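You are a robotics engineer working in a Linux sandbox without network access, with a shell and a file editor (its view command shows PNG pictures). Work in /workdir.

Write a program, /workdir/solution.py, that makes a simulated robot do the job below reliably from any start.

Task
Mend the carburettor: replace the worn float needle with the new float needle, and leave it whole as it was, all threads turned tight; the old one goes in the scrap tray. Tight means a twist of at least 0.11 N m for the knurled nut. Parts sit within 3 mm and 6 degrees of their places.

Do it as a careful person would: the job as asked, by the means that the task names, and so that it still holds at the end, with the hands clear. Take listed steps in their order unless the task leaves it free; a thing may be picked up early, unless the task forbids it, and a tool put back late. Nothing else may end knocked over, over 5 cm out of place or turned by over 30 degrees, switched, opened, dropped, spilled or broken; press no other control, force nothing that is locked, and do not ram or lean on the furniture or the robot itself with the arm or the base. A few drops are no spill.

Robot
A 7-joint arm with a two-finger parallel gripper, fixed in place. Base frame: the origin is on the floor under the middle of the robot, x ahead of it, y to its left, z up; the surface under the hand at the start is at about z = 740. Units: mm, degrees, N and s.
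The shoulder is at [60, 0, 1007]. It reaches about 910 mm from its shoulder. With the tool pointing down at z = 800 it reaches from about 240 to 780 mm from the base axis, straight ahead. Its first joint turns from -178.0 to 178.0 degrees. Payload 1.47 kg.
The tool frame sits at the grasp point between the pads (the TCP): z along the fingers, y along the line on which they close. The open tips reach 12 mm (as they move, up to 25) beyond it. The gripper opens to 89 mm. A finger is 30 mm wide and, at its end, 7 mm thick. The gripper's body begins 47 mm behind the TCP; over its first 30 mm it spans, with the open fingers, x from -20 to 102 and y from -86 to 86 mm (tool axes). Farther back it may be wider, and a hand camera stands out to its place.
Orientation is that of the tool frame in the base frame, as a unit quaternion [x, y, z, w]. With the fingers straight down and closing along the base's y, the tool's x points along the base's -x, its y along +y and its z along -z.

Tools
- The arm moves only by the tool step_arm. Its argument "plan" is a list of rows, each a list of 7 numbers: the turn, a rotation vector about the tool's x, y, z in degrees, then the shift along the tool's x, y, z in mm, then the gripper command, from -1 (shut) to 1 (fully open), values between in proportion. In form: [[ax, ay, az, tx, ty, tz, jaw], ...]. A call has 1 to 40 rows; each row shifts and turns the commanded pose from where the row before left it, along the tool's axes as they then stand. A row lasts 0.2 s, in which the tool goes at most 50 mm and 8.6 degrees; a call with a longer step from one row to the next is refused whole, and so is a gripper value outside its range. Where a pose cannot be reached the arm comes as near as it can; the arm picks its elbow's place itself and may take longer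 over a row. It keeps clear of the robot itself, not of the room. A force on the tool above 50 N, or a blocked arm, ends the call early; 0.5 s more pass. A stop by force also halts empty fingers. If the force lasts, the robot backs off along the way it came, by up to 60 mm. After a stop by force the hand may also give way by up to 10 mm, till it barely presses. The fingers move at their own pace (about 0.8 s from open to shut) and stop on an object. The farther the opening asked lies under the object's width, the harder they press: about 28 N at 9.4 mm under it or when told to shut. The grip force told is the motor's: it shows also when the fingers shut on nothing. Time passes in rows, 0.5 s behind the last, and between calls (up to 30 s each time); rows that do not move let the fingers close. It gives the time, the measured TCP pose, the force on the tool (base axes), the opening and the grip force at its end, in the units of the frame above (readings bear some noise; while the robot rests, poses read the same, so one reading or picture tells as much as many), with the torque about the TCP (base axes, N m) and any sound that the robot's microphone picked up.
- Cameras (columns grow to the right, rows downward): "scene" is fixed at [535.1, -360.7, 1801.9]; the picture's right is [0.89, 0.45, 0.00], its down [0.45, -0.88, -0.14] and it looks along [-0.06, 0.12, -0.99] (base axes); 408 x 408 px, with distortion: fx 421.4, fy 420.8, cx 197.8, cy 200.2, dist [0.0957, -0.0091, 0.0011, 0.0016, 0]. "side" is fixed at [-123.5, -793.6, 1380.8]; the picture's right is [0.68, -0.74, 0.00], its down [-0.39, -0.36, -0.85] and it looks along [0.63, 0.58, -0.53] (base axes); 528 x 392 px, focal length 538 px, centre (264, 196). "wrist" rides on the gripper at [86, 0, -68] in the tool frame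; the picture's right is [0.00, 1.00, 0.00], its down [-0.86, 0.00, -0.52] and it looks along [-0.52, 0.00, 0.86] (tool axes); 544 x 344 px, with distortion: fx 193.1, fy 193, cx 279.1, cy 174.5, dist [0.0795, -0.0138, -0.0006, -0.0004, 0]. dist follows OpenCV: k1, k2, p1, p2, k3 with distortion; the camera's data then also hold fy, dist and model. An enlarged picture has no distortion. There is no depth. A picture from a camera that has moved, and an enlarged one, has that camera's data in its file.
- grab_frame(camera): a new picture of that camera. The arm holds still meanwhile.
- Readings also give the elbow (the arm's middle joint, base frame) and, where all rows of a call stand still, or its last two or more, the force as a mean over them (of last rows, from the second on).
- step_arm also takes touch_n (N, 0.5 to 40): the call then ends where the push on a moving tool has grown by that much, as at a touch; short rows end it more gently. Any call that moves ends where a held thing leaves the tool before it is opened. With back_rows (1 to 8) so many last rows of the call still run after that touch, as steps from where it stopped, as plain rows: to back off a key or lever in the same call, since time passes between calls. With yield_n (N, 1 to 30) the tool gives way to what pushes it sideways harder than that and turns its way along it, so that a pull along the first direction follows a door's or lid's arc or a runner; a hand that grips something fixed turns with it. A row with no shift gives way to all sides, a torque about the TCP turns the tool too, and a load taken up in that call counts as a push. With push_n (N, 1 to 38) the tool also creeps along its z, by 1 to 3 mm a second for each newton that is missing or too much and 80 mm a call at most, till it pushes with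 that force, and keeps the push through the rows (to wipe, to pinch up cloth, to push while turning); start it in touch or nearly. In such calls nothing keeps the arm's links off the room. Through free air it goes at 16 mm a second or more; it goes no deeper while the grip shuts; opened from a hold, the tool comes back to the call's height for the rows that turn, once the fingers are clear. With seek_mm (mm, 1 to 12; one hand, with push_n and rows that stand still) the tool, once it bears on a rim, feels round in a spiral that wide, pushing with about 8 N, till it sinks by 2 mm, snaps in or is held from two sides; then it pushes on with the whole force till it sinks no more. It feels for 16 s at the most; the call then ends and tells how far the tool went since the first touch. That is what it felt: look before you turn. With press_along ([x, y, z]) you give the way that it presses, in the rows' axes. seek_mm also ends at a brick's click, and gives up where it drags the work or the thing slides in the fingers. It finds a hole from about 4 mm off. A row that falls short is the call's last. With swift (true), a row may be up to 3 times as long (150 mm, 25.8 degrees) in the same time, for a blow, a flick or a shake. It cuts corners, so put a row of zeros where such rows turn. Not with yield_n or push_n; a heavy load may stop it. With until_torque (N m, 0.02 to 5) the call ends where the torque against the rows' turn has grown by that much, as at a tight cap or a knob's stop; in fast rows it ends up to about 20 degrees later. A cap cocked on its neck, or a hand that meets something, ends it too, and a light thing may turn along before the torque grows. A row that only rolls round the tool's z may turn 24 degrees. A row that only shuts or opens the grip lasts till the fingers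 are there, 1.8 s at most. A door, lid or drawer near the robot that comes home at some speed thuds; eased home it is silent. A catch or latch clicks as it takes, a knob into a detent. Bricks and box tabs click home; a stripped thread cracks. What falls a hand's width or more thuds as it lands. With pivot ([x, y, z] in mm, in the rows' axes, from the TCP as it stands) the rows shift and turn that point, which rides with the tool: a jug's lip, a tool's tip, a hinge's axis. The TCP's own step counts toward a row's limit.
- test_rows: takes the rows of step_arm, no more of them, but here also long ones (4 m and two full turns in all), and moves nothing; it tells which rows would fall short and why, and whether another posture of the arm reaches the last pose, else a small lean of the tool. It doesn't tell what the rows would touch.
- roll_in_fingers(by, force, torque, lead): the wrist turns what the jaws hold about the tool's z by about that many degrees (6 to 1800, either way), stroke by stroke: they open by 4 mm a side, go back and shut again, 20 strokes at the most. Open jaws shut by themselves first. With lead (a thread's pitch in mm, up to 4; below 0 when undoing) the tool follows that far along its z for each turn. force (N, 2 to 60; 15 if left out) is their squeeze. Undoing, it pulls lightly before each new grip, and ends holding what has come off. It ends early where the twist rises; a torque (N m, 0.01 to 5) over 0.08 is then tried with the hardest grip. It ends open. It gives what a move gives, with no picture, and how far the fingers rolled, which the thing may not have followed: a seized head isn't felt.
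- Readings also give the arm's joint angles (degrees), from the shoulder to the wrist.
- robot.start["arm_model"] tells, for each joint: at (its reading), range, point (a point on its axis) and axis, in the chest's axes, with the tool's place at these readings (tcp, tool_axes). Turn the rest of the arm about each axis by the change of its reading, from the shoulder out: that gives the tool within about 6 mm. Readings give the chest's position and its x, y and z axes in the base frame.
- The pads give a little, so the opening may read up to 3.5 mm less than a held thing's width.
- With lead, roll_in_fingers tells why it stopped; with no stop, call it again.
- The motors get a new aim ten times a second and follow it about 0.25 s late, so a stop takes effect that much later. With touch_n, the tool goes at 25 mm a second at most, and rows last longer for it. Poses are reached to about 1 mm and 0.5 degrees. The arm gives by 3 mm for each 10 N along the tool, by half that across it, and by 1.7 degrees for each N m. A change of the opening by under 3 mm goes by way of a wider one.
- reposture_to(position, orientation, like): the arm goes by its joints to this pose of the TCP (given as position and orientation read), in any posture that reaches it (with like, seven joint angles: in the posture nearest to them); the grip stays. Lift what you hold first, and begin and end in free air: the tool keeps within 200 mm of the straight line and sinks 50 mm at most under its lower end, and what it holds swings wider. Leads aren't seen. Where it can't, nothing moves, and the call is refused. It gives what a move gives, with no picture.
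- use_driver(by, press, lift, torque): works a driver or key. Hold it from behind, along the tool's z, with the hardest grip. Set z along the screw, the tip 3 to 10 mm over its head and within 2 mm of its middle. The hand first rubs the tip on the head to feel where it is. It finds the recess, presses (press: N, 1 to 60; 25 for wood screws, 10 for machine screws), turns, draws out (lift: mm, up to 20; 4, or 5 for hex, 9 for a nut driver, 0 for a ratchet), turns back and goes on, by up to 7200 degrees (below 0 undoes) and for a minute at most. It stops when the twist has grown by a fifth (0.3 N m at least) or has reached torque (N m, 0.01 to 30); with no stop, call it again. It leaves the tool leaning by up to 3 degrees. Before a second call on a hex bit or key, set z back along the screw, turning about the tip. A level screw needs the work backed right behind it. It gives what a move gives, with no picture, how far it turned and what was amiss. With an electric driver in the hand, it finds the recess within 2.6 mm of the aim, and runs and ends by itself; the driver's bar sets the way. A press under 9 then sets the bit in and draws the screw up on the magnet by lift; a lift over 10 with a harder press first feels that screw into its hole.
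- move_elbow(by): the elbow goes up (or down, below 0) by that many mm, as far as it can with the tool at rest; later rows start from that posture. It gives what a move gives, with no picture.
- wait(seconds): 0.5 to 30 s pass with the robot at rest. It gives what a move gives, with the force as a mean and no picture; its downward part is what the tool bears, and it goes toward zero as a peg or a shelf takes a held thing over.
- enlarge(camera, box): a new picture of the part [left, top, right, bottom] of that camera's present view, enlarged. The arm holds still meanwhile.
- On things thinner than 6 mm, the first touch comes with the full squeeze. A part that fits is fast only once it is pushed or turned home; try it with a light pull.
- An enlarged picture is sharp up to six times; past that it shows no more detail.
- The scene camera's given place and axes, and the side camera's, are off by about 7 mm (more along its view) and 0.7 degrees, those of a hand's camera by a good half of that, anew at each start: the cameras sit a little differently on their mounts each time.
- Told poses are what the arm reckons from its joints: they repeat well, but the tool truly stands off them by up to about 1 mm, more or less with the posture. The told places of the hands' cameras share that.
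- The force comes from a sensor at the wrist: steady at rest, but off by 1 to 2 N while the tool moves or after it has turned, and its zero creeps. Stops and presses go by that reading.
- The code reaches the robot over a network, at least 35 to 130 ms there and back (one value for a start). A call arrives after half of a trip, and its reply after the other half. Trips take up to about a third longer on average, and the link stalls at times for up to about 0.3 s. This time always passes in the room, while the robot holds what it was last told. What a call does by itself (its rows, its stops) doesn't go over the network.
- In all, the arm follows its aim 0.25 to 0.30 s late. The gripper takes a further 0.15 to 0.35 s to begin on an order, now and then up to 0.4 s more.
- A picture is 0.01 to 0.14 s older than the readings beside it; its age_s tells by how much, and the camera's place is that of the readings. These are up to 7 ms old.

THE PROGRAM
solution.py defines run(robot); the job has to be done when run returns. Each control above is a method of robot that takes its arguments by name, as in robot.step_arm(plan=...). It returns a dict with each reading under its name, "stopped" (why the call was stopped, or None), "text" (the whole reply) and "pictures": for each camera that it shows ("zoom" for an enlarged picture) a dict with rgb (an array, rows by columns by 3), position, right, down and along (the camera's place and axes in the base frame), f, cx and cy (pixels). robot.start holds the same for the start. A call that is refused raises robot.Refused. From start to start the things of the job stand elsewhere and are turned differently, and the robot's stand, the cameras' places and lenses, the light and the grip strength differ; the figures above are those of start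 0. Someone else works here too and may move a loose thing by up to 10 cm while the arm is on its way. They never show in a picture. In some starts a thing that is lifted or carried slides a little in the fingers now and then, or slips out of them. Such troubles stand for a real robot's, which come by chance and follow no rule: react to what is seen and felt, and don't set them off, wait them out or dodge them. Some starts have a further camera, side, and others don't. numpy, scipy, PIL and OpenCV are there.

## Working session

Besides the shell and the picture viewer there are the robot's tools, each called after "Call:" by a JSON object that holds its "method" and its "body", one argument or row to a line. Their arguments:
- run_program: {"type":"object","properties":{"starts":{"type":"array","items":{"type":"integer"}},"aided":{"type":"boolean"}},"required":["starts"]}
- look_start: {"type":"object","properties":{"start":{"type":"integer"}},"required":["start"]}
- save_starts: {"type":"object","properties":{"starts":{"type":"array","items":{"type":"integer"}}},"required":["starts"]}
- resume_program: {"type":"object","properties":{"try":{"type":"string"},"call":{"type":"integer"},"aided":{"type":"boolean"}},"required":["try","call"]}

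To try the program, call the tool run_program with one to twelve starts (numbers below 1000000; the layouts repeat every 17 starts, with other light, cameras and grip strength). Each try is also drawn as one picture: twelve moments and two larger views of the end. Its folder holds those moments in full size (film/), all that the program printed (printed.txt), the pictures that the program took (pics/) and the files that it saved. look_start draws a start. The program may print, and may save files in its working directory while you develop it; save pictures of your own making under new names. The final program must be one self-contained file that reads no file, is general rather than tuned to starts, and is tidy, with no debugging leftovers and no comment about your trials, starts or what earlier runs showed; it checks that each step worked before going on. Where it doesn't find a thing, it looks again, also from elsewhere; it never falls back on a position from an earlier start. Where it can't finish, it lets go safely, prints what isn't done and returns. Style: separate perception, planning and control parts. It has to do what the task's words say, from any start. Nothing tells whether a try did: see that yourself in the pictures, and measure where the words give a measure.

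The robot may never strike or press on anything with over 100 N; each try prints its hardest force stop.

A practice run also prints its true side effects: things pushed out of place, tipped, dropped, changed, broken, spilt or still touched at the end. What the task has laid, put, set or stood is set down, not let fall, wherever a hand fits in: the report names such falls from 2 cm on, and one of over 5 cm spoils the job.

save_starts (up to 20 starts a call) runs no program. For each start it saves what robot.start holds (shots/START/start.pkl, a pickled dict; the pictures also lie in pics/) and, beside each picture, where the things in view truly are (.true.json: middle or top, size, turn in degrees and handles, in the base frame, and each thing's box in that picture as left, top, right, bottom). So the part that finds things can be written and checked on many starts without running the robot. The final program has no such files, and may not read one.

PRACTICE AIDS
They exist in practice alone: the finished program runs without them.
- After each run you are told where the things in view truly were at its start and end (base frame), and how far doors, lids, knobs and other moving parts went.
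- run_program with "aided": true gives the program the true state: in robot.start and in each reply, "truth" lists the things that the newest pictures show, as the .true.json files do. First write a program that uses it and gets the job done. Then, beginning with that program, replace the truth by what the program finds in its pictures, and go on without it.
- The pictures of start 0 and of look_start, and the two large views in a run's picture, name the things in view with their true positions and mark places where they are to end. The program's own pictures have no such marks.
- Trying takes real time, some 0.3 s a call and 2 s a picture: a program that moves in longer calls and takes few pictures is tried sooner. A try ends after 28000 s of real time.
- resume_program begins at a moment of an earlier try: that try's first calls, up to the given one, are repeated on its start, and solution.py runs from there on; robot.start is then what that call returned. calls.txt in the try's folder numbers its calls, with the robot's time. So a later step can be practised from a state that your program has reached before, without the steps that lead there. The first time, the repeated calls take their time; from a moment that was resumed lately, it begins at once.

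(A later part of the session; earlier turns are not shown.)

```bash
cd /workdir && cat src/54_handler.py src/60_job.py
```

```text
class Handler:
    """Takes parts up and puts them down."""
    PECKS = ((0, 0), (1.3, 0), (-1.3, 0), (0, 1.3), (0, -1.3),
             (-0.9, -0.9), (0.9, 0.9), (-0.9, 0.9), (0.9, -0.9), (2.6, 0), (-2.6, 0))

    def __init__(self, arm, eyes, room, pilot):
        self.arm, self.eyes, self.room, self.pilot = arm, eyes, room, pilot
        self.thing, self.grip = None, None

    def landing(self, thing, pose):
        """The height at which the open finger tips land round a part."""
        if self.room.at_home(thing, pose):
            return self.room.poses[CARB][2, 3] + thing.posts
        return self.room.ground(thing, pose)[0]

    def headroom(self, thing, pose):
        """How far over this pose a part is carried."""
        return thing.draw if self.room.at_home(thing, pose) else APPROACH

    def holds(self, grip):
        return abs(self.arm.opening - grip.width + 1) < 3.5 and self.arm.grip_force > 8

    def squeeze(self, thing, grip):
        self.arm.set_opening(max(grip.width - 12, 0))
        if not self.holds(grip):
            raise Mishap(f"the fingers have not closed on the {thing.name}")

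    def land(self, thing, hand, on_tips=True):
        """Creeps to a pose beside a part; by touch where the finger tips have to land."""
        if not on_tips:
            self.arm.feel(hand, stride=3.0)
        elif not self.arm.feel(shift(z=3) @ hand, stride=3.0):
            self.arm.feel(shift(z=-3) @ hand, 2.0, 0.8)
        if distance(self.arm.pose, hand) > 3.5:
            self.room.bumps.append(hand)
            raise Mishap(f"the fingers met something on their way to the {thing.name}")

    def reach_for(self, thing, pose, grip):
        """Brings the open fingers round the part."""
        hand = pose @ grip.frame
        self.pilot.set_opening(grip.gap)
        self.pilot.travel([hand @ shift(z=-APPROACH)])
        self.land(thing, hand, underside(hand, grip.gap) < self.landing(thing, pose) + 1.5)

    def lift(self, thing, grip, height):
        if self.arm.feel(shift(z=height) @ self.arm.aim, 12.0, 5.0):
            raise Mishap(f"the {thing.name} is caught")
        self.thing, self.grip = thing, grip
        self.room.remove(thing)

    def take(self, thing, pose, grip):
        self.reach_for(thing, pose, grip)
        self.squeeze(thing, grip)
        self.lift(thing, grip, self.headroom(thing, pose))

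    def held_pose(self):
        return self.arm.pose @ inverse(self.grip.frame)

    def check_hold(self, goal):
        """Looks at the held part.  A big one that has slid is used as it now lies; the needle is taken afresh."""
        thing, grip = self.thing, self.grip
        if not self.holds(grip):
            raise Mishap(f"the {thing.name} has slipped")
        if thing in NEEDLES and not self.room.at_home(thing, goal):
            return
        view = self.eyes.close_up(carry(self.held_pose(), thing.middle), thing.radius + 12)
        if thing is NEW_NEEDLE:
            if grip.rank == 0 and tip_astray(view, self.held_pose()) > 1.6:
                raise Mishap("the new needle has slid in the fingers")
            return
        slide = slide_in_hand(view, thing, self.held_pose())
        if (np.abs(slide) > (1.8, 1.8, 2.5)).any():
            self.grip = grip._replace(frame=grip.frame @ shift(*-slide))

    def hover(self, goal):
        """Carries the held part to over its goal."""
        over = shift(z=self.headroom(self.thing, goal)) @ goal
        self.pilot.travel([over @ self.grip.frame], carry(inverse(self.grip.frame), self.thing.corners))
        self.check_hold(goal)
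        if distance(self.arm.aim, over @ self.grip.frame) > 1:
            self.arm.go(over @ self.grip.frame, stride=10.0)

    def lower(self, goal):
        """Lowers the held part till it touches; tells how far short of the goal that was."""
        arm, hand = self.arm, goal @ self.grip.frame
        if not arm.feel(shift(z=4) @ hand, stride=3.0) and not arm.feel(shift(z=-10) @ hand, stride=1.0):
            raise Mishap(f"there is nothing under the {self.thing.name}")
        return arm.pose[2, 3] - hand[2, 3]

    def seat(self, goal):
        """Lowers the held part into its place on the carburettor, trying a little to each side if it catches."""
        for peck in self.PECKS:
            aside = shift(*self.arm.pose[:3, :2] @ peck) @ goal
            self.arm.go(at_height(aside @ self.grip.frame, self.arm.aim[2, 3]), stride=3.0)
            if self.lower(aside) < 2.3:
                return
            self.arm.go(shift(z=4) @ self.arm.aim, stride=3.0)
        raise Mishap(f"the {self.thing.name} does not go into its place")

    def put(self, goal):
        """Carries the held part to its goal, sets it down by touch and lets go."""
        arm, thing = self.arm, self.thing
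        self.hover(goal)
        if self.room.at_home(thing, goal):
            self.seat(goal)
            rise = self.landing(thing, goal) + 1.2 - underside(arm.aim, self.grip.gap)
            if rise > 0:
                arm.go(shift(z=rise) @ arm.aim)
        elif self.lower(goal) > 12:
            raise Mishap(f"something is in the way of the {thing.name}")
        self.room.put(thing, goal)
        self.release(self.grip.gap)

    def release(self, gap):
        self.thing = None
        self.arm.set_opening(gap)
        self.arm.go(self.arm.aim @ shift(z=-APPROACH), stride=10.0)

    def shove(self, thing, move):
        """Feels for the ground behind a part, and pushes the part along with the finger tips."""
        arm = self.arm
        self.pilot.set_opening(NEARLY_SHUT)
        self.pilot.travel([shift(z=APPROACH) @ move.start])
        self.land(thing, move.start)
        arm.go(shift(z=1.3) @ arm.aim)
        arm.feel(shift(*move.way) @ arm.aim, 4.0, 2.0)
        arm.go(shift(*-move.way / 15) @ arm.aim, shift(z=APPROACH) @ arm.aim, stride=10.0)
        self.room.put(thing, move.goal, 8)

    def carry_out(self, thing, move):
        if isinstance(move, Shove):
            return self.shove(thing, move)
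        self.take(thing, move.source, move.grip)
        self.put(move.goal)

    def set_aside(self):
        """Sets the held part down on the open bench, resting much as it hangs."""
        room, thing, grip, pose = self.room, self.thing, self.grip, self.held_pose()
        for rest in nearest_rests(thing, pose):
            for place in sorted(free_places(room, thing, rest), key=lambda place: angle_between(place, pose) // 45):
                hand = place @ grip.frame
                hand = shift(z=np.clip(room.floor - underside(hand, grip.width), 0, 8)) @ hand
                if is_level(room, hand, grip) and room.allows(hand, grip.gap, caution=2.5):
                    return self.put(place)
        raise Trouble(f"there is no room to set the {thing.name} down")

    def recover(self):
        """After a mishap: ends with empty, open fingers clear of the work."""
        arm, thing = self.arm, self.thing
        if thing and self.holds(self.grip):
            arm.go(at_height(arm.aim, arm.aim[2, 3] + 45), stride=10.0)
            return self.set_aside()
        if thing:
            self.room.put(thing, upright((*arm.pose[:2, 3], self.room.floor), yaw_of(self.held_pose())), 8)
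        self.release(max(arm.opening + 10, 20) if arm.grip_force > 8 else arm.opening)


class Wrench:
    """Turns the nut on its stud, stroke by stroke."""
    PITCH = 1.0
    THREAD = 6.0        # how far over its seat the nut meets the stud's thread
    SNUG, TIGHT = 0.09, 0.125       # N m

    def __init__(self, arm, room, handler):
        self.arm, self.room, self.handler = arm, room, handler
        self.grip = NUT.grips[0]
        self.seat = place_of(room.home(NUT) @ self.grip.frame)
        self.low, self.high = turning_range(room, room.home(NUT) @ self.grip.frame, self.grip.gap, [NUT])
        self.lead = self.PITCH * (self.high - self.low) / 360

    def hand(self, yaw, rise):
        return hand_pose(self.seat + (0, 0, rise), yaw)

    def nut(self, yaw, rise):
        return self.hand(yaw, rise) @ inverse(self.grip.frame)

    def roll(self, start, end, rise, swing=18.5, **stops):
        poses = [self.hand(yaw, rise) for yaw in np.linspace(start, end, 3)]
        return self.arm.follow(poses, swing=swing, **stops)

    def regrip(self, yaw, rise):
        """Lets go, turns to the yaw and grips again."""
        middle = (self.low + self.high) / 2
        self.arm.set_opening(self.grip.gap)
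        if self.roll(middle + wrap(self.arm.yaw - middle), yaw, rise):
            raise Mishap("the hand met something as it turned back")
        self.handler.squeeze(NUT, self.grip)

    def holds_fast(self):
        """Pulls lightly on the nut."""
        return self.arm.feel(shift(z=4) @ self.arm.aim, 4.0, 1.0)

    def undo(self):
        """Unscrews the nut and ends holding it over the stud."""
        self.handler.reach_for(NUT, self.nut(self.low, 0), self.grip)
        self.handler.squeeze(NUT, self.grip)
        for rise in np.arange(0, 2 * self.THREAD, self.lead):
            if self.roll(self.low, self.high, rise):
                raise Mishap("the hand met something as it undid the nut")
            if not self.holds_fast():
                return self.handler.lift(NUT, self.grip, NUT.draw - rise)
            self.regrip(self.low, rise + self.lead)
        raise Trouble("the nut does not come off")

    def start_thread(self):
        """Sets the held nut on the stud and turns it till the thread holds it."""
        handler, goal = self.handler, self.nut(self.high, self.THREAD)
        handler.hover(goal)
        handler.seat(goal)
        on_stud = self.arm.aim @ inverse(handler.grip.frame)
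        self.arm.go(*(shift(z=-0.8) @ on_stud @ turn("z", yaw) @ handler.grip.frame
                      for yaw in np.linspace(0, self.low - self.high, 13)), swing=18.5)
        if not self.holds_fast():
            raise Mishap("the nut has not taken the thread")
        handler.thing = None
        self.room.put(NUT, self.room.home(NUT))

    def do_up(self):
        """Screws the nut down till it stops and then as hard as the fingers can; tells the twist by a slow turn."""
        rise = self.arm.pose[2, 3] - self.seat[2]
        for _ in range(int(2 * self.THREAD / self.lead)):
            self.regrip(self.high, rise)
            rise = max(rise - self.lead, 0.0)
            if self.roll(self.high, self.low, rise + self.lead / 2, until_torque=self.SNUG):
                self.regrip(self.high, rise)
                self.roll(self.high, self.high - 30, rise, 3.0)
                self.regrip(self.high, rise)
                if self.roll(self.high, self.high - 30, rise, 3.0, until_torque=self.TIGHT):
                    return self.handler.release(self.grip.gap)
        raise Trouble("the nut does not come tight")


# ======================================================================================================
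# The job
# ======================================================================================================

class Job:
    """The steps in their order; each goes on till a look shows that it is done."""
    TRIES = 12

    def __init__(self, robot):
        self.arm = Arm(robot)
        self.eyes = Eyes(robot, self.arm)
        self.room = Room(Kinematics(robot.start))
        self.pilot = Pilot(self.arm, self.room)
        self.scout = Scout(self.arm, self.eyes, self.room, self.pilot)
        self.handler = Handler(self.arm, self.eyes, self.room, self.pilot)

    def persist(self, attempt):
        """Repeats an attempt till it finds nothing left to do; clears up after each mishap."""
        upset = False
        for _ in range(self.TRIES):
            try:
                if upset:
                    self.handler.recover()
                    upset = False
                if attempt():
                    return
            except Mishap as mishap:
                print(f"Trying again: {mishap}.")
                upset = True
        raise Trouble("too many tries went wrong")

    def plan(self, thing, goals=(), fitting=False):
        """The part to move next, and its move: the given part, or a loose one that keeps the hand from it."""
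        room, pose = self.room, self.room.poses[thing]
        move = next_move(room, thing, pose, self.arm.yaw, goals, fitting)
        if move:
            return thing, move
        gaps = {other: room.gap_to(other, carry(pose, thing.middle)) for other in (CHAMBER, FLOAT, NUT, NEW_NEEDLE)
                if other is not thing and other in room.poses and not room.is_fitted(other)}
        for other in sorted((other for other in gaps if gaps[other] < 70), key=gaps.get):
            move = next_move(room, other, self.scout.locate(other), self.arm.yaw)
            if move:
                return other, move
        raise Trouble(f"the hand cannot get at the {thing.name}")

    def move(self, thing, goals=(), fitting=False):
        self.handler.carry_out(*self.plan(thing, goals, fitting))

    def is_ready(self, thing):
        """Whether a part stands clear of the carburettor, so that it can be taken up and fitted in one move."""
        room, pose = self.room, self.room.poses[thing]
        return not is_over(CARB, room.poses[CARB], place_of(pose)) and bool(
            choose_move(room, thing, fitting_grips(room, thing, pose, 0), free_places(room, thing, UPRIGHT)))

    def lies_by_carburettor(self, pose):
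        """Whether the new needle lies where the fitted chamber leaves no room for the hand."""
        middle = carry(pose, NEW_NEEDLE.middle)
        return not is_upright(pose) and middle[2] < self.room.floor + 20 and self.room.gap_to(CARB, middle) < 20

    def stand_new_needle(self):
        """A lying needle is stood up by way of the chamber's top, the one place where the hand can lie level."""
        def attempt():
            pose = self.scout.locate(NEW_NEEDLE)
            return self.is_ready(NEW_NEEDLE) or self.lies_by_carburettor(pose) or self.move(NEW_NEEDLE)

        self.persist(attempt)

    def take_off(self, thing):
        def attempt():
            pose = self.scout.locate(thing)
            if not is_over(CARB, self.room.poses[CARB], place_of(pose)):
                return True
            if thing is NUT and self.room.at_home(NUT, pose):
                Wrench(self.arm, self.room, self.handler).undo()
                return self.handler.set_aside()
            return self.move(thing)

        self.persist(attempt)

    def scrap_worn_needle(self):
        def attempt():
            tray = self.scout.locate_tray()
            pose = self.scout.locate(WORN_NEEDLE)
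            places = [tray @ shift(x, 0, TRAY.ledge[0]) @ attitude for rest in WORN_NEEDLE.rests[:2]
                      for x in (0, -15, 15) for attitude in all_round(rest, 30)]
            places = [place for place in places if is_upright(place) == is_upright(pose)]
            return is_over(TRAY, tray, carry(pose, WORN_NEEDLE.middle), 2) or self.move(WORN_NEEDLE, places)

        self.persist(attempt)

    def fit(self, thing):
        def attempt():
            self.scout.locate(thing)
            return self.room.is_fitted(thing) or self.move(thing, [self.room.home(thing)], True)

        self.persist(attempt)

    def fit_new_needle(self):
        def attempt():
            room, pose = self.room, self.scout.locate(NEW_NEEDLE)
            if is_upright(pose):
                return room.is_fitted(NEW_NEEDLE) or self.move(NEW_NEEDLE, [room.home(NEW_NEEDLE)], True)
            if room.gap_to(CARB, place_of(pose)) < 45:
                return self.move(NEW_NEEDLE, free_places(room, NEW_NEEDLE, NEW_NEEDLE.rests[1]))
            self.fit(CHAMBER)
            self.stand_new_needle()
            return self.take_off(CHAMBER)

        self.persist(attempt)

    def screw_on_nut(self):
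        def attempt():
            pose = self.scout.locate(NUT)
            wrench = Wrench(self.arm, self.room, self.handler)
            if self.room.at_home(NUT, pose):
                on_stud = upright(carry(pose, NUT.middle) - NUT.middle, wrench.low)
                self.handler.reach_for(NUT, on_stud, wrench.grip)
            else:
                thing, move = self.plan(NUT, [wrench.nut(wrench.high, wrench.THREAD)], True)
                if not self.room.at_home(NUT, move.goal):
                    return self.handler.carry_out(thing, move)
                self.handler.take(NUT, move.source, move.grip)
                wrench.start_thread()
            wrench.do_up()
            return True

        self.persist(attempt)
        self.persist(lambda: self.scout.locate(NUT) is not None)
        if not self.room.is_fitted(NUT):
            raise Trouble("the nut has jammed short of its seat")

    def steps(self):
        return [("find the work", self.scout.survey),
                ("stand the new needle ready", self.stand_new_needle),
                ("undo the nut", lambda: self.take_off(NUT)),
                ("lift the chamber off", lambda: self.take_off(CHAMBER)),
                ("take the float out", lambda: self.take_off(FLOAT)),
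                ("put the worn needle in the scrap tray", self.scrap_worn_needle),
                ("put the new needle in", self.fit_new_needle),
                ("put the float back", lambda: self.fit(FLOAT)),
                ("put the chamber back", lambda: self.fit(CHAMBER)),
                ("screw the nut tight", self.screw_on_nut)]

    def stand_clear(self):
        if self.handler.thing or self.arm.grip_force > 8:
            self.handler.recover()
        self.arm.go(at_height(self.arm.aim, max(self.arm.aim[2, 3], BENCH + 260)))


def run(robot):
    job = Job(robot)
    steps = job.steps()
    try:
        while steps:
            steps[0][1]()
            steps.pop(0)
    except (Trouble, robot.Refused) as trouble:
        print(f"Stopped: {trouble}. Not done: {'; '.join(name for name, _ in steps)}.")
    try:
        job.stand_clear()
    except (Trouble, robot.Refused) as trouble:
        print(f"The hand is not clear of the work: {trouble}.")
```

```bash
cd /workdir && cat src/00_head.py src/20_parts.py src/24_things.py src/40_planning.py
```

```text
"""Replace the worn float needle of the carburettor.

The file has five parts: geometry, what is known about the parts, perception, planning, control, and
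then the job itself.  Lengths are in mm and angles in degrees; a pose is a 4 x 4 matrix.
"""
from collections import namedtuple
from dataclasses import dataclass, replace
from functools import cached_property, lru_cache
from itertools import chain, islice, product

import cv2
import numpy as np
from scipy.spatial import ConvexHull
from scipy.spatial.transform import Rotation


class Trouble(Exception):
    """A step could not be done."""


class Mishap(Trouble):
    """Something went wrong that a fresh look and another try may mend."""


# ======================================================================================================
# The parts and the hand
# ======================================================================================================
# Each thing has its origin under its middle.  The carburettor's lies on the bench under the stud, with
# x toward its mouth; chamber and float have the same axes when they are fitted.

BENCH = 740.0
SHOULDER = np.array([60.0, 0.0, 1007.0])
FULL_OPENING = 89.0
UPRIGHT = np.eye(4)


def tip_reach(opening):
    """How far the finger tips reach beyond the TCP: they swing on 55 mm links."""
    return float(np.sqrt(55.0 ** 2 - (opening / 2 - 9.0) ** 2) - 30.0)


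# How the hand may hold a part.  A grip has the hand's pose in the part's frame, the openings when shut and
# open, and a rank, lowest first.  A pinch is a line of the part along which the fingers can close, and the
# points of its sides that they can take.
Grip = namedtuple("Grip", "frame width gap rank", defaults=(0,))
Pinch = namedtuple("Pinch", "axis width points")


@dataclass(eq=False)
class Thing:
    name: str
    bulk: list                  # convex solids that the hand keeps clear of
    shape: list = ()
    period: float = 180.0       # a turn about its z by this much leaves it the same; 0 if it is round
    tumbles: tuple = ()         # turns from upright after which it can also rest
    lean: float = 18.0          # how far it may lean when it is let go
    grips: tuple = ()           # for taking it off the carburettor and fitting it
    pinches: tuple = ()         # for any other move
    home: np.ndarray = None     # its place on the carburettor
    berth: tuple = (-140, -20)  # about where it is laid by: along the bench from the carburettor, far from the edge
    draw: float = 30.0          # how far it rises to come clear of that place
    posts: float = 0.0          # how high over the bench the open fingers land there
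    lid: tuple = None           # a plain patch of its top: half length and width, the radius of a boss in it, height
    ledge: tuple = None         # height and material of its top, on which a loose part can lie

    @cached_property
    def corners(self):
        return np.vstack(self.bulk)

    @cached_property
    def middle(self):
        return (self.corners.min(0) + self.corners.max(0)) / 2

    @cached_property
    def radius(self):
        return float(np.linalg.norm(self.corners - self.middle, axis=1).max())

    def resting(self, attitude):
        """Its pose on a point of a level surface when it is turned like this."""
        spin = rigid(attitude[:3, :3])
        return shift(*-carry(spin, self.middle)[:2], -carry(spin, self.corners)[:, 2].min()) @ spin

    @cached_property
    def rests(self):
        return [UPRIGHT] + [self.resting(tumble) for tumble in self.tumbles]

    def leanings(self, rest):
        """A rest, then poses on an edge from which the part settles into that rest."""
        leans = product("xy", (self.lean, -self.lean)) if self.lean else ()
        return [rest] + [self.resting(turn(axis, angle) @ rest) for axis, angle in leans]

    def twins(self, pose, step=15):
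        """The poses that cannot be told from this one; a round thing's lie `step` apart."""
        return [pose @ turn("z", angle) for angle in np.arange(0, 360, self.period or step)]


def from_above(position, yaws, width, gap, rank=0):
    return [Grip(hand_pose(position, yaw), width, gap, rank) for yaw in yaws]


X, Y, Z = np.eye(3)
ON_SIDE, ON_END, ON_HEAD = turn("x", 90), turn("y", 90), turn("y", 180)

NUT = Thing("nut", [lathed((11, 0), (11, 14), count=12)], NUT_SHAPE, 0, (ON_END, ON_HEAD),
            grips=from_above((0, 0, 27), [0], 22, 34), home=shift(z=107), lid=(4, 4, 0, 14),
            pinches=[Pinch(Y, 22, [(0, 0, 9), (0, 0, 6)]), Pinch(Z, 14, [(0, 0, 7)])])
CHAMBER = Thing("chamber", [box((-35, 35), (-29, 29), (0, 33.1)), lathed((7.5, 33), (7.5, 35), count=8)],
                CHAMBER_SHAPE, 180, (ON_SIDE, ON_END, ON_HEAD),
                grips=from_above((0, 0, 29), [0, 180], 58, 74) + from_above((0, 0, 26), [90, -90], 70, 84, 1),
                home=shift(z=72), draw=50, lid=(30, 24, 13, 33.1), ledge=(33.1, "grey"),
                pinches=[Pinch(Y, 58, [(0, 0, z) for z in (17, 26, 8)]),
                         Pinch(X, 70, [(0, 0, z) for z in (17, 26, 8)])])
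FLOAT = Thing("float", [box((-24.7, 26.5), (-22.5, 22.5), (0, 24))], FLOAT_SHAPE, 360,
              (ON_SIDE, turn("x", -90), ON_END, turn("y", -90), ON_HEAD),
              grips=from_above((-6, 0, 33), [0, 180], 45, 57), home=shift(z=72), berth=(-30, -70), draw=50,
              pinches=[Pinch(Y, 45, [(x, 0, 12) for x in (-7, 2, -17)]),
                       Pinch(X, 51, [(0.8, 0, 15)]), Pinch(Z, 24, [(-8, y, 12) for y in (-16, 16)])])
NEW_NEEDLE = Thing("new needle", [lathed((3.5, 0), (3.5, 20), count=12)], NEW_NEEDLE_SHAPE, 0, (ON_END,), 0,
                   grips=from_above((8, 0, 36.5), [0], 7, 20) + from_above((8, 0, 36.5), [180], 7, 20, 1),
                   home=shift(16.1, 0, 72), posts=84,
                   pinches=[Pinch(Y, 7, [(0, 0, z) for z in (14, 10, 6)]), Pinch(Z, 20, [(0, 0, 10)])])
WORN_NEEDLE = replace(NEW_NEEDLE, name="worn needle", shape=WORN_NEEDLE_SHAPE)
NEEDLES = (NEW_NEEDLE, WORN_NEEDLE)

CARB = Thing("carburettor", [box((-75, 55), (-40, 40), (0, 6)), box((-56, -40), (-31, 31), (0, 67)),
                             box((-45, 52), (-19, 19), (30, 69)), box((-13, 13), (-13, 13), (0, 32)),
                             box((-38, 38), (-32, 32), (64, 72)), box((-33, 33), (-27, 27), (72, 78)),
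                             box((11, 21), (-43, 0), (51, 62)), box((-23, -13), (-31, 0), (44, 54)),
                             lathed((5.5, 72), (5.5, 101), (3, 114), count=8), box((10, 30), (-15, 15), (72, 84))],
             CARB_SHAPE, 360, ledge=(72, "grey"))
BLOCK = Thing("needle block", [box((-35, 35), (-28, 28), (0, 20))],
              [Solid(box((-35, 35), (-28, 28), (0, 20)), RED, "brown")], ledge=(20, "brown"))
TRAY = Thing("scrap tray", [box((47 * s, 55 * s), (-43, 43), (0, 25)) for s in (-1, 1)]
             + [box((-55, 55), (35 * s, 43 * s), (0, 25)) for s in (-1, 1)] + [box((-50, 50), (-38, 38), (0, 4))],
             [Solid(rounded((-55, 55), (-42.5, 42.5), (25,), 13), WARM, "brass")], ledge=(4, "brass"))
LEAFLET = Thing("leaflet", [np.array([[x, y, z] for x in (-210, 210) for y, z in ((-97, 0), (97, 0), (0, 266))])])
WALL = Thing("wall", [box((-2000, 2000), (0, 300), (0, 1500))])


# ======================================================================================================
# Planning
# ======================================================================================================

TOUCHING = 0.8      # how far a planned pose may reach into a surface that is found by touch


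class Kinematics:
    """The arm's postures with the elbow up."""

    def __init__(self, start):
        model = start["arm_model"]
        chest = rigid(np.array(start["chest axes"]).T, start["chest position"])
        self.readings = np.array(model["at"])
        self.limits = np.array(model["range"])
        self.points = carry(chest, model["point"])
        self.axes = np.array(model["axis"]) @ chest[:3, :3].T
        self.axes /= np.linalg.norm(self.axes, axis=1, keepdims=True)
        self.tool = rigid(Rotation.from_quat(start["orientation"]).as_matrix(), start["position"])

    def forward(self, joints):
        """The tool's pose, and a point on each joint's axis and its direction."""
        turns = Rotation.from_rotvec(self.axes * (joints - self.readings)[:, None], degrees=True).as_matrix()
        rotation, offset, points, axes = np.eye(3), np.zeros(3), [], []
        for point, axis, step in zip(self.points, self.axes, turns):
            points.append(rotation @ point + offset)
            axes.append(rotation @ axis)
            rotation = rotation @ step
            offset = points[-1] - rotation @ point
        return rigid(rotation, offset) @ self.tool, np.array(points), np.array(axes)

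    def posture(self, pose, margin=15.0):
        """Joint angles that reach the pose with a margin to their ends, or None."""
        azimuth = bearing(carry(pose, (0, 0, -200)) - SHOULDER)
        joints = np.array([azimuth, 10, 0, 90, 0, 80, wrap(azimuth - hand_angles(pose)[0])])
        free = [0, 1, 3, 4, 5, 6]
        for _ in range(30):
            tool, points, axes = self.forward(joints)
            twist = Rotation.from_matrix(pose[:3, :3] @ tool[:3, :3].T).as_rotvec()
            error = np.r_[pose[:3, 3] - tool[:3, 3], 200 * twist]
            if np.linalg.norm(error) < 1:
                joints[6] = wrap(joints[6])
                room = np.minimum(joints - self.limits[:, 0], self.limits[:, 1] - joints)
                usable = min(room.min(), joints[3] - 12, joints[5] - 2) > margin
                return joints if usable else None
            jacobian = np.c_[np.cross(axes, tool[:3, 3] - points), 200 * axes][free].T
            step = np.linalg.solve(jacobian.T @ jacobian + 100 * np.eye(6), jacobian.T @ error)
            joints[free] += np.degrees(step) * min(1.0, 0.4 / np.abs(step).max())
        return None


@lru_cache(maxsize=None)
def hand_cloud(opening):
    """Points on the hand (tool frame), and the room that each is to keep round itself."""
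    half, tip = opening / 2, tip_reach(opening)
    knuckle = (54 + 0.8 * half, -38 - 0.62 * half)
    link = np.vstack([np.linspace((half + 19, tip - 46), knuckle, 7), np.linspace(knuckle, (50, -110), 7),
                      [np.subtract(knuckle, (0, 12))]])
    finger = [(rounded((-16, 16), (tip - 16, tip), (half, half + 7), 2.7)[:, [0, 2, 1]], 0.0),
              (skin(box((-14, 14), (half, half + 7), (tip - 12, tip)), 4), 0.0),
              (skin(box((-16, 16), (half, half + 7), (tip - 45, tip - 8)), 7), 0.6),
              (skin(box((-8, 8), (half + 7, half + 14), (tip - 45, tip - 10)), 7), 0.6),
              (skin(box((-15, 15), (half, half + 19), (-55, tip - 43)), 11), 2.0),
              (np.array([(x, y, z) for x in (-8, 8) for y, z in link]), 2.0)]
    pieces = [(points * (1, side, 1), margin) for points, margin in finger for side in (-1, 1)]
    pieces += [(skin(box((-23, 30), (-52, 52), (-140, -50)), 14), 4.0),
               (skin(box((-57, -25), (-17, 17), (-125, -80)), 12), 4.0),
               (skin(box((77, 107), (-17, 17), (-105, -63)), 12), 4.0),
               (skin(box((30, 90), (-10, 10), (-160, -95)), 20), 4.0),
               (skin(box((-40, 40), (-40, 40), (-290, -140)), 27), 10.0)]
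    return (np.vstack([points for points, _ in pieces]),
            np.concatenate([np.full(len(points), margin) for points, margin in pieces]))


def underside(pose, opening):
    """The height of the hand's lowest point."""
    cloud, margins = hand_cloud(round(opening))
    return float((cloud @ pose[2, :3] + pose[2, 3] - margins).min())


class Obstacle:
    """A convex solid, grown by a margin for what is unsure about its place; finger tips may touch its top."""

    def __init__(self, corners, margin):
        faces = np.unique(ConvexHull(corners).equations.round(4), axis=0)
        self.normals = faces[:, :3]
        self.offsets = faces[:, 3:] - np.where(faces[:, 2:3] > 0.99, -TOUCHING, margin)

    def heights(self, points):
        return self.normals @ np.atleast_2d(points).T + self.offsets

    def hides(self, eye, points):
        """Whether the line from the eye to each point passes through the solid."""
        near, far = self.heights(eye), self.heights(points)
        crossing = near / np.where(near == far, 1e-9, near - far)
        enter = np.where(near > 0, np.where(far > 0, 2.0, crossing), 0.0).max(0)
        leave = np.where((near <= 0) & (far > 0), crossing, 1.0).min(0)
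        return enter < leave


def is_over(thing, pose, point, inset=0.0):
    """Whether the point lies over the upright thing."""
    offset = carry(inverse(pose), point) - thing.middle
    return bool((np.abs(offset[:2]) < np.ptp(thing.corners, axis=0)[:2] / 2 - inset).all())


class Room:
    """What stands on and round the bench, and where that leaves room for the hand."""

    def __init__(self, kinematics):
        self.kinematics = kinematics
        self.poses, self.obstacles = {}, {}
        self.bumps = []
        self.floor = BENCH
        self.bench, self.half_width = UPRIGHT, np.inf

    def put(self, thing, pose, margin=1.0):
        self.poses[thing] = pose
        self.obstacles[thing] = [Obstacle(carry(pose, corners), margin) for corners in thing.bulk]

    def remove(self, thing):
        self.poses.pop(thing, None)
        self.obstacles.pop(thing, None)

    def home(self, thing):
        return self.poses[CARB] @ thing.home

    def at_home(self, thing, pose, within=8.0):
        return np.linalg.norm(carry(pose, thing.middle) - carry(self.home(thing), thing.middle)) < within

    def seated(self, thing, pose):
        """The part's exact place on the carburettor, if a pose that was seen is close to it; else that pose."""
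        seats = (seat for seat in thing.twins(self.home(thing), 360) if self.at_home(thing, pose, 2.5)
                 and (angle_between(seat, pose) < 4.5 if thing.period else is_upright(pose)))
        return next(seats, pose)

    def is_fitted(self, thing):
        """Whether the part was last seen sitting properly on the carburettor."""
        return thing in self.poses and self.at_home(thing, self.poses[thing], 1e-6)

    def ground(self, thing, pose):
        """The height and the material of what a part at rest lies on."""
        middle, bottom = carry(pose, thing.middle), carry(pose, thing.corners)[:, 2].min()
        for _, height, material in sorted(self.ledges(thing, middle), key=lambda ledge: -ledge[1]):
            if bottom > height - 3:
                return height, material
        return self.floor, "bench"

    def ledges(self, thing, point=None):
        """The tops on which a part can lie, as poses, heights and materials; only those under a point, if given."""
        return [(pose, pose[2, 3] + other.ledge[0], other.ledge[1]) for other, pose in self.poses.items()
                if other.ledge and other is not thing and is_upright(pose)
                and (point is None or is_over(other, pose, point))]

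    def solids(self, ignore):
        return [solid for thing, solids in self.obstacles.items() if thing not in ignore for solid in solids]

    def distances(self, points, ignore=()):
        flat, nearest = np.reshape(points, (-1, 3)), 500.0
        for solid in self.solids(ignore):
            nearest = np.minimum(nearest, solid.heights(flat).max(0))
        return np.broadcast_to(nearest, len(flat)).reshape(np.shape(points)[:-1])

    def gap_to(self, thing, points):
        return self.distances(points, [other for other in self.poses if other is not thing])

    def in_sight(self, eye, points, ignore=()):
        flat = np.reshape(points, (-1, 3))
        hidden = np.zeros(len(flat), bool)
        for solid in self.solids(ignore):
            hidden |= solid.hides(eye, flat)
        return ~hidden.reshape(np.shape(points)[:-1])

    def on_bench(self, points, inset):
        """Whether the points lie over the stretch of the bench where the work is."""
        return (np.abs(carry(inverse(self.bench), points)[..., :2]) < (480, self.half_width - inset)).all(-1)

    def over_bench(self, pose, opening):
        return underside(pose, opening) > self.floor - TOUCHING

    def clearance(self, pose, opening, ignore=(), caution=1.0):
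        """The least room left round the hand, beyond `caution` times the room that it is to keep."""
        if not self.over_bench(pose, opening):
            return -np.inf
        cloud, margins = hand_cloud(round(opening))
        return float((self.distances(carry(pose, cloud), ignore) - caution * margins).min())

    def is_barred(self, pose):
        """Whether the hand has more than once met something unseen on its way to this pose."""
        return sum(distance(pose, bump) < 6 and angle_between(pose, bump) < 15 for bump in self.bumps) > 1

    def allows(self, pose, opening, ignore=(), caution=1.0):
        return self.clearance(pose, opening, ignore, caution) >= 0 and self.kinematics.posture(pose) is not None
```

```bash
cd /workdir && cat src/42_routes.py src/44_moves.py src/32_outline.py
```

```text
# ---- Ways for the hand -------------------------------------------------------------------------------

def at_height(pose, z):
    return shift(z=z - pose[2, 3]) @ pose


def glide(kinematics, start, goal, stride=14.0, swing=6.0):
    """Poses from start to goal; the hand turns the way that keeps the wrist off its ends."""
    (yaw0, tilt0), (yaw1, tilt1) = hand_angles(start), hand_angles(goal)
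    change, ends = wrap(yaw1 - yaw0), [kinematics.posture(pose, 0.0) for pose in (start, goal)]
    if ends[0] is not None and ends[1] is not None:
        expected = wrap(ends[1][0] - ends[0][0]) - (ends[1][6] - ends[0][6])
        change += 360 * round((expected - change) / 360)
    count = int(np.ceil(max(distance(start, goal) / stride, np.hypot(change, tilt1 - tilt0) / swing, 1)))
    return [hand_pose(place_of(start) + s * (place_of(goal) - place_of(start)),
                      yaw0 + s * change, tilt0 + s * (tilt1 - tilt0)) for s in np.linspace(0, 1, count + 1)]


def route(room, start, goal, opening, load=None):
    """The lowest clear way up, across and down, as its corners; `load` has points in the tool frame."""
    def clear(pose):
        return room.clearance(pose, opening) >= least and (
            load is None or room.distances(carry(pose, load)).min() > 6 and carry(pose, load)[:, 2].min() > room.floor)

    def passable(poses):
        return (all(clear(pose) for pose in poses[::-5] + poses)
                and all(room.kinematics.posture(pose, 3.0) is not None for pose in poses[3::3]))

    open_space = carry(room.bench, (0, -room.half_width / 2, 0))
    lowest = max(start[2, 3], goal[2, 3])
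    tightest = np.clip(min(room.clearance(end, opening) for end in (start, goal)), -8, 5) - 1.5
    heights = np.arange(lowest, max(lowest + 1, BENCH + 380), 12.0)
    for least, z in chain(product((10, max(tightest, -1.5)), heights), product([tightest], heights[::-1])):
        first, last = at_height(start, z), at_height(goal, z)
        ways = [[first, last]] + [[first, *(hand_pose((*pivot[:2], z), hand_angles(end)[0]) for end in (start, goal)),
                                   last] for pivot in (place_of(start), place_of(goal), open_space)]
        for corners in ways if clear(first) and clear(last) else ():
            if passable([pose for pair in zip(corners, corners[1:]) for pose in glide(room.kinematics, *pair)]):
                return [start, *corners, goal]
    return None


def vantages(room, mount, points, reach, yaw, opening, ignore=()):
    """Hand poses from which the camera sees the points from `reach` away or more, nearest to `yaw` first."""
    sight = (-np.sin(np.radians(20)), 0, np.cos(np.radians(20)))
    for tilt, farther in ((0, 0), (0, 55), (15, 55), (0, 130), (-15, 55), (20, 130)):
        for swing in sorted(range(-150, 181, 30), key=abs):
            hand = hand_pose((0, 0, 0), yaw + swing, tilt)
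            eye = points.mean(0) - (reach + farther) * carry(hand, sight)
            hand = shift(*eye - place_of(hand @ mount)) @ hand
            if room.in_sight(eye, points, ignore).all() and room.allows(hand, opening, caution=2.5):
                yield hand


def overlooks(room, mount, point, yaw):
    """Hand poses that hold the camera high over a point, looking down."""
    for swing, (aside, tilt) in product((0, 90, -90, 180), ((0, 31), (-50, 38), (70, 20))):
        hand = hand_pose((0, 0, 0), yaw + swing, tilt)
        eye = carry(upright((*point[:2], BENCH), yaw + swing), (aside, 0, 430))
        hand = shift(*eye - place_of(hand @ mount)) @ hand
        if room.allows(hand, FULL_OPENING, caution=2.5):
            yield hand


def turning_range(room, pose, opening, ignore):
    """The widest range of yaws, half a turn at most, through which the hand can roll at this place."""
    azimuth = bearing(place_of(pose) - SHOULDER)
    yaws = azimuth + np.arange(-145.0, 146.0, 5.0)
    for caution, needed in ((3.0, 150), (2.0, 90), (1.0, 30)):
        free = [room.allows(hand_pose(place_of(pose), yaw), opening, ignore, caution) for yaw in yaws]
        for steps in range(36, needed // 5 - 1, -1):
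            firsts = [first for first in range(len(yaws) - steps) if all(free[first:first + steps + 1])]
            if firsts:
                return yaws[firsts[len(firsts) // 2]], yaws[firsts[len(firsts) // 2] + steps]
    raise Trouble("there is no room to turn the nut")


# ---- Moves of a part ---------------------------------------------------------------------------------

Move = namedtuple("Move", "source grip goal")
Shove = namedtuple("Shove", "start way goal")
APPROACH = 30.0
NEARLY_SHUT = 4.0
TILTS = (0, 10, -10, 20, -20, 30, -30, 35, -35, 40, -40, 45, 50, 55, 60)
PAD_POINTS = ((0, 15), (-7, 10), (7, 10), (0, 7), (-11, 6), (11, 6), (-5, 3.6), (5, 3.6), (-10, 3.6), (10, 3.6),
              (-13, 3.6), (13, 3.6))


def sides_of(room, thing, pose):
    """The poses that a part may be taken for: a round one that stands free can be gripped from any side."""
    return [pose] if thing.period or abs(pose[2, 2]) < 0.9 or room.at_home(thing, pose) else thing.twins(pose)


def fitting_grips(room, thing, pose, yaw):
    """The grips that serve on the carburettor, each with the pose that it is meant for."""
    def effort(pair):
        source, grip = pair
        return grip.rank, abs(wrap(yaw_of(source @ grip.frame) - yaw))

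    return sorted(product(sides_of(room, thing, pose), thing.grips), key=effort) if is_upright(pose) else []


def loose_grips(room, thing, pose, yaw):
    """All other ways to hold the part, the firm ones with an upright hand first."""
    for spare, tilt, pinch in product((12, 6), TILTS, thing.pinches):
        sides = sides_of(room, thing, pose)
        lines = [(side, sign * side[:3, :3] @ pinch.axis) for side in sides for sign in (1, -1)[:1 + (len(sides) == 1)]]
        hands = [(side, hand_pose((0, 0, 0), bearing(line) + 90) @ turn("x", -np.degrees(np.arcsin(line[2]))))
                 for side, line in lines if abs(line[2]) < 0.5]
        hands.sort(key=lambda pair: abs(wrap(yaw_of(pair[1]) - yaw)))
        for (x, depth), point, (side, hand) in product(PAD_POINTS, pinch.points, hands):
            hand = shift(*carry(side, point)) @ hand @ turn("y", tilt) @ shift(-x, 0, depth - tip_reach(pinch.width))
            yield side, Grip(inverse(side) @ hand, pinch.width, min(pinch.width + spare, FULL_OPENING - 3))


def is_level(room, hand, grip, slope=0.25):
    """Whether the fingers close along a fairly level line over the bench, at a tilt that the hand can take."""
    return abs(hand[2, 1]) < slope and -42 < hand_angles(hand)[1] < 95 and room.over_bench(hand, grip.width)


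def choose_move(room, thing, grips, goals, useful=lambda goal: True):
    """The first grip with which the part can be taken up and put at one of the goals, or None."""
    def roomy(hand, grip):
        stages = ((0, grip.gap), (0, grip.width), (APPROACH / 2, grip.gap), (APPROACH, grip.gap))
        return (all(room.clearance(hand @ shift(z=-back), opening, [thing], caution) >= 0 for back, opening in stages)
                and room.kinematics.posture(hand) is not None and not room.is_barred(hand))

    @lru_cache(maxsize=None)
    def serves(index):
        return useful(goals[index])

    grips = [(source, grip) for source, grip in grips if goals and is_level(room, goals[0] @ grip.frame, grip)
             and is_level(room, source @ grip.frame, grip, 0.5)]
    for caution in (2.5, 1.0):
        hopeless = set()
        for source, grip in grips:
            key = (grip.gap, *grip.frame.round(1).flat)
            if key not in hopeless and len(hopeless) < 40 and roomy(source @ grip.frame, grip):
                turns = [abs(wrap(yaw_of(goal @ grip.frame) - yaw_of(source @ grip.frame))) // 45 for goal in goals]
                for index in np.argsort(turns, kind="stable"):
                    if roomy(goals[index] @ grip.frame, grip) and serves(index):
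                        return Move(source, grip, goals[index])
                hopeless.add(key)
    return None


def strokes(thing, pose, heading, overlap):
    """Poses of the nearly shut hand just behind a part, from which its tips can shove it toward a heading."""
    frame = upright(carry(pose, thing.middle), heading)
    part = carry(inverse(frame) @ pose, thing.corners)
    rear = part[part[:, 0] < part[:, 0].min() + 2, 1].mean()
    for tilt, yaw in product((0, -7, 7, -15, 20, 45), (90, -90, 0, 180)):
        hand = hand_pose((0, 0, 0), yaw, tilt)
        cloud = carry(hand, hand_cloud(NEARLY_SHUT)[0])
        heights = cloud[:, 2] - cloud[:, 2].min()
        tips, front = cloud[heights < 3, 1], cloud[heights < np.ptp(part[:, 2]), 0].max()
        least, most = max(rear, 0) + overlap - tips.max(), min(rear, 0) - overlap - tips.min()
        for aside in ((least + most) / 2, least, most) if least <= most else ():
            yield frame @ shift(part[:, 0].min() - front - 4, aside, part[:, 2].min() - cloud[:, 2].min()) @ hand


def choose_shove(room, thing, pose, useful):
    """A way to shove a part out of a tight corner, or None."""
    corners = carry(pose, thing.corners)
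    spare = min(room.distances(corners, [thing]).min(), 1.0) - 1.5
    turns = sorted(range(0, 360, 15), key=lambda angle: angle % 90 > 0)
    for overlap, turned, length in product((4, -0.5), turns, (35, 65, 95)):
        heading = bearing(pose[:3, 1]) + turned
        way = carry(turn("z", heading), (length, 0, 0))
        slides = [shift(*share * way) for share in np.linspace(0, 1, length // 8)]
        path = np.array([carry(slide, corners) for slide in slides])
        if room.distances(path, [thing]).min() < spare or not room.on_bench(path[-1], 15).all():
            continue
        starts = (start for start in strokes(thing, pose, heading, overlap)
                  if all(room.allows(shift(z=rise) @ start, NEARLY_SHUT) for rise in (0, APPROACH / 2, APPROACH))
                  and all(room.allows(slide @ start, NEARLY_SHUT, [thing]) for slide in slides))
        for start in islice(starts, 1):
            if useful(slides[-1] @ pose):
                return Shove(start, way, slides[-1] @ pose)
    return None


def free_places(room, thing, rest, count=8):
    """Poses for a part on the open bench, well within reach and close to its berth."""
    carb = room.poses[CARB]
    points = carry(at_height(carb, room.floor), box(range(-300, 301, 15), range(-195, 196, 15), [0]))
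    spare = room.distances(points + (0, 0, 3), [thing]) - thing.radius
    reach = np.linalg.norm(points[:, :2] - SHOULDER[:2], axis=1)
    usable = room.on_bench(points, 45 + thing.radius) & (spare > 32) & (reach > 320)
    usable &= room.gap_to(CARB, points) > 55 + thing.radius / 2
    offsets = carry(inverse(carb), points)[:, :2] - thing.berth
    cost = np.linalg.norm(offsets * (1, 2), axis=1) + 0.3 * np.abs(reach - 450)
    chosen = points[usable][np.argsort(cost[usable])][:3 * count:3]
    return [shift(*point) @ attitude for point in chosen for attitude in all_round(rest, 30)]


def nearest_rests(thing, pose):
    return sorted(thing.rests, key=lambda rest: -rest[2, :3] @ pose[2, :3])


def next_move(room, thing, pose, yaw, goals=(), fitting=False):
    """A move to one of the goals (to the open bench, if none is given), one that leads toward that, or None."""
    def best(pose, places, any_grip=True, **options):
        grips = chain(fitting_grips(room, thing, pose, yaw), loose_grips(room, thing, pose, yaw) if any_grip else ())
        return choose_move(room, thing, grips, places, **options)

    def righting(pose):
        """Lists of places at which the part is nearer to upright."""
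        for rest in thing.rests:
            if rest[2, 2] > pose[2, 2] + 0.4:
                yield from (free_places(room, thing, lean) for lean in thing.leanings(rest))
        if thing is NEW_NEEDLE and not is_upright(pose) and room.is_fitted(CHAMBER):
            yield thing.twins(room.home(CHAMBER) @ shift(-24, 0, 33.1))

    def onward(pose):
        direct = best(pose, goals or free_places(room, thing, UPRIGHT), not fitting)
        return direct or next(filter(None, (best(pose, places) for places in righting(pose))), None)

    in_the_open = free_places(room, thing, nearest_rests(thing, pose)[0], 3)
    return (onward(pose) or best(pose, in_the_open, useful=onward)
            or choose_shove(room, thing, pose, lambda goal: best(goal, in_the_open)))


# ---- Fitting the outline of a known shape ------------------------------------------------------------

Fit = namedtuple("Fit", "pose support")
MISS = Fit(None, 0.0)
Rim = namedtuple("Rim", "view points pixels normals cues weights")


def likeliest(fits):
    return max(fits, key=lambda fit: fit.support, default=MISS)


def may_cover(solid, other):
    """Whether the other solid can hide a part of this one's outline."""
    above = (solid.facing * other.corners[:, 2]).min() >= solid.facing * solid.corners[0, 2]
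    return other is not solid and not other.facing and above


def rim_of(view, solids, pose, spacing=5.0):
    """Visible points on the outlines of the solids, with their pixels and outward normals."""
    placed = [carry(pose, solid.corners) for solid in solids]
    drawn = [view.project(corners) for corners in placed]
    masks = [view.mask([pixels]) for pixels in drawn]
    eye = carry(inverse(pose), place_of(view.pose))
    found = [(np.zeros((0, 3)), np.zeros((0, 2)), np.zeros((0, 2)), np.zeros((0, 3)), np.zeros((0, 1)))]
    for solid, corners, pixels in zip(solids, placed, drawn):
        towards = eye - solid.corners[0]
        if solid.cue is None or solid.facing and solid.facing * towards[2] < 0.3 * np.linalg.norm(towards):
            continue
        order = cv2.convexHull(pixels.astype(np.float32), returnPoints=False)[:, 0]
        ring, flat = corners[np.r_[order, order[0]]], pixels[np.r_[order, order[0]]]
        edges = np.diff(flat, axis=0)
        lengths = np.linalg.norm(edges, axis=1) + 1e-9
        ends = np.cumsum(lengths)
        marks = np.linspace(0, ends[-1], int(np.clip(ends[-1] / spacing, 16, 160)), endpoint=False) + 1e-3
        edge = np.searchsorted(ends, marks)
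        share = (1 - (ends[edge] - marks) / lengths[edge])[:, None]
        points = ring[edge] * (1 - share) + ring[edge + 1] * share
        at = view.project(points)
        normals = edges[edge, ::-1] * (1, -1) / lengths[edge, None]
        normals *= np.sign(((at - at.mean(0)) * normals).sum())
        seen = view.shows(at, 2) & ~view.lookup(view.hidden, at)
        for other, mask in zip(solids, masks):
            if may_cover(solid, other):
                seen &= ~view.lookup(mask, at + 1.5 * normals)
        found.append((points[seen], at[seen], normals[seen], np.tile(solid.cue, (seen.sum(), 1)),
                      np.full((seen.sum(), 1), len(marks) ** -0.5)))
    return Rim(view, *map(np.vstack, zip(*found)))


def edge_strength(rim, reach, width):
    """For each rim point and each pixel along its normal: how well an edge of its kind shows (0 to 1)."""
    pad = int(3 * width) + 1
    offsets = np.arange(-reach - pad, reach + pad + 1)
    at = (rim.pixels[:, None] + offsets[:, None] * rim.normals[:, None]).astype(np.float32)
    colours = cv2.remap(rim.view.logs, at[..., 0], at[..., 1], cv2.INTER_LINEAR, borderMode=cv2.BORDER_REPLICATE)
    taps = np.arange(-pad, pad + 1)
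    kernel = -taps * np.exp(-0.5 * (taps / width) ** 2)
    steps = cv2.filter2D(colours, -1, (2 * kernel / np.abs(kernel).sum())[None])[:, pad:-pad]
    signed = np.einsum("nmc,nc->nm", steps, rim.cues)
    unsigned = np.linalg.norm(steps + 3 * (steps - steps.mean(2, keepdims=True)), axis=2) * 3
    strength = np.maximum(np.where(rim.cues.any(1)[:, None], signed, unsigned), 0)
    return strength / (1 + strength)


def fit_outline(sights, pose, spread, axes=np.eye(3)):
    """Moves a shape till its outline lies on edges of the pictures.

    sights are pairs of a view and solids; spread is how far the pose may be off along and about the axes.
    """
    spread = np.array(spread, float)
    random = np.random.default_rng(0)
    total = np.zeros(6)

    def nudge(amounts):
        step = amounts * spread
        spin = Rotation.from_rotvec(axes @ step[3:], degrees=True).as_matrix()
        return rigid(spin, place_of(pose) + axes @ step[:3] - spin @ place_of(pose))

    for scale in (1.0, 0.5, 0.2, 0.0, 0.0, 0.0):
        rims = [rim for rim in (rim_of(view, solids, pose) for view, solids in sights) if len(rim.points)]
        if not rims:
            return Fit(pose, 0.0)
        slopes = np.vstack([np.column_stack([
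            ((rim.view.project(carry(nudge(0.01 * unit), rim.points)) - rim.pixels) * rim.normals).sum(1) / 0.01
            for unit in np.eye(6)]) for rim in rims])
        reach = int(np.clip(scale * np.linalg.norm(slopes, axis=1).max(), 4, 90))
        strength = np.vstack([edge_strength(rim, reach, max(1.0, reach / 14)) for rim in rims])
        rows = np.arange(len(slopes))
        if scale:
            step = np.zeros(6)
            for size in scale * np.array([1.0, 0.4, 0.15]):
                tries = step + np.vstack([np.zeros(6), random.uniform(-size, size, (1200, 6))]) * (spread > 0)
                columns = np.clip(np.rint(tries @ slopes.T).astype(int) + reach, 0, 2 * reach)
                scores = strength[rows, columns].mean(1) - 0.01 * ((total + tries) ** 2).sum(1)
                step = tries[scores.argmax()]
        else:
            peak = 1 + (strength * np.exp(-0.5 * (np.arange(-reach, reach + 1) / 4) ** 2))[:, 1:-1].argmax(1)
            left, middle, right = (strength[rows, peak + k] for k in (-1, 0, 1))
            gaps = peak - reach + np.clip((right - left) / np.maximum(4 * middle - 2 * left - 2 * right, 1e-6), -1, 1)
            weighted = slopes.T * (middle ** 2 / (1 + gaps ** 2))
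            step = np.linalg.solve(weighted @ slopes + 2 * np.eye(6), weighted @ gaps - 2 * total)
        pose = nudge(step) @ pose
        total += step
    weights = np.vstack([rim.weights for rim in rims])[:, 0]
    return Fit(pose, float(np.average(strength[:, reach - 1:reach + 2].max(1), weights=weights)))


def attitudes_of(thing, rest, step=15):
    """The ways in which a thing can be turned while it rests like this."""
    span = thing.period or step if abs(rest[2, 2]) > 0.9 else 360
    return all_round(rest, step, span)


def recognise(views, thing, near, floor, ground, free, radius):
    """The thing's likely poses at rest close to a point; their support counts colours and edges."""
    plan = Plan(views, near, radius + 2 * thing.radius, thing.radius / 22, ground)
    shape, allowed, matches = against(ground, thing.shape), free(plan.points(floor + 2)), []
    for rest in thing.rests:
        matches += plan.search(shape, attitudes_of(thing, rest), floor, 2, thing.radius, allowed)
        if abs(rest[2, 2]) < 0.9:
            flipped = [thing.resting(turn("z", 180) @ match.pose) for match in matches[-2:]]
            matches += plan.search(shape, flipped, floor, 2, thing.radius, allowed)
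    slack = 2 + thing.radius / 15
    for match in matches:
        if match.score > 0.15:
            fit = fit_outline([(view, shape) for view in views], match.pose, (slack, slack, 0.2, 0, 0, 10))
            yield Fit(fit.pose, (match.score + fit.support) / 2)


def confirm(views, thing, pose):
    """The thing's pose by its edges alone, where it is expected on another thing, in a list; or none."""
    lean = 3 if thing.period else 0
    fit = fit_outline([(view, against("grey", thing.shape)) for view in views], pose, (3, 3, 2, lean, lean, lean))
    return [Fit(fit.pose, fit.support + 0.1)] if fit.support > 0.42 else []


def askew(views, thing, pose):
    """The pose of a big part that lies crookedly on the carburettor."""
    middle = shift(*thing.middle)
    sights = [(view, moved(inverse(middle), against("grey", thing.shape))) for view in views]
    starts = [shift(*carry(pose, thing.middle) + (0, 0, 6)) @ attitude for attitude in attitudes_of(thing, UPRIGHT)]
    fit = likeliest(fit_outline(sights, start, (10, 10, 6, 10, 10, 8)) for start in starts)
    fit = fit_outline(sights, fit.pose, (3, 3, 3, 5, 5, 3))
    return Fit(fit.pose @ inverse(middle), fit.support + 0.08)


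def is_plausible(views, thing, pose):
    """Nut and chamber are plain on top; their hollow sides, and the open bowl, are full of edges."""
    if not thing.lid:
        return True
    length, width, boss, top = thing.lid
    x, y = np.mgrid[-length:length + 1, -width:width + 1]
    doubt = 0.0
    for view, (height, facing) in product(views, ((top, 1), (0, -1))):
        towards = carry(inverse(pose), place_of(view.pose)) - (0, 0, height)
        if facing * towards[2] > 0.1 * np.linalg.norm(towards):
            smooth = cv2.blur(view.logs[..., :2].mean(2), (max(3, int(view.pixels_per_mm(place_of(pose)))),) * 2)
            shades = view.lookup(smooth, view.project(carry(pose, np.dstack([x, y, np.full(x.shape, height)]))))
            slopes = np.hypot(*np.gradient(shades))
            doubt += facing * ((slopes[np.hypot(x, y) >= boss] > 0.035).mean() - 0.22)
    return doubt <= 0


def is_seat_filled(views, seat):
    """Whether a needle stands in the seat: its head then hides a part of the seat's brass ring."""
    steps = []
    for view in views:
        ring = view.project(carry(seat, lathed((4.6, 8), count=48)))
        warmth = view.lookup(view.logs[..., 1] - view.logs[..., 2], ring)
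        hidden, near = (view.lookup(view.mask([view.project(carry(seat, lathed((radius, 12), (radius, 17))))]), ring)
                        for radius in (2.7, 4.5))
        if hidden.any() and not near.all():
            steps.append(np.median(warmth[~near]) - np.median(warmth[hidden]))
    return bool(steps) and np.mean(steps) > 0.22


def slide_in_hand(view, thing, pose):
    """How far a held part has slid between the pads from where it should be, in the tool's axes."""
    fit = fit_outline([(view, thing.shape)], pose, (8, 0, 8, 0, 0, 0), view.hand[:3, :3])
    return (place_of(fit.pose) - place_of(pose)) @ view.hand[:3, :3] * (fit.support > 0.3)


def tip_astray(view, pose):
    """How far the new needle's red tip shows from where it would at this pose."""
    tip, body = (view.mask([view.project(carry(pose, solid.corners))]) for solid in NEW_NEEDLE.shape[:2])
    red = ((view.materials[..., list(TINTS).index("red")] > 0.5) & ~view.hidden).astype(np.uint8)
    expected, seen = np.argwhere(tip & ~body), np.argwhere(cv2.morphologyEx(red, cv2.MORPH_OPEN, np.ones((3, 3))))
    if not len(seen) or not len(expected):
        return np.inf
    return float(abs(np.median(seen[:, 0]) - np.median(expected[:, 0]))) / view.pixels_per_mm(place_of(pose))
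```

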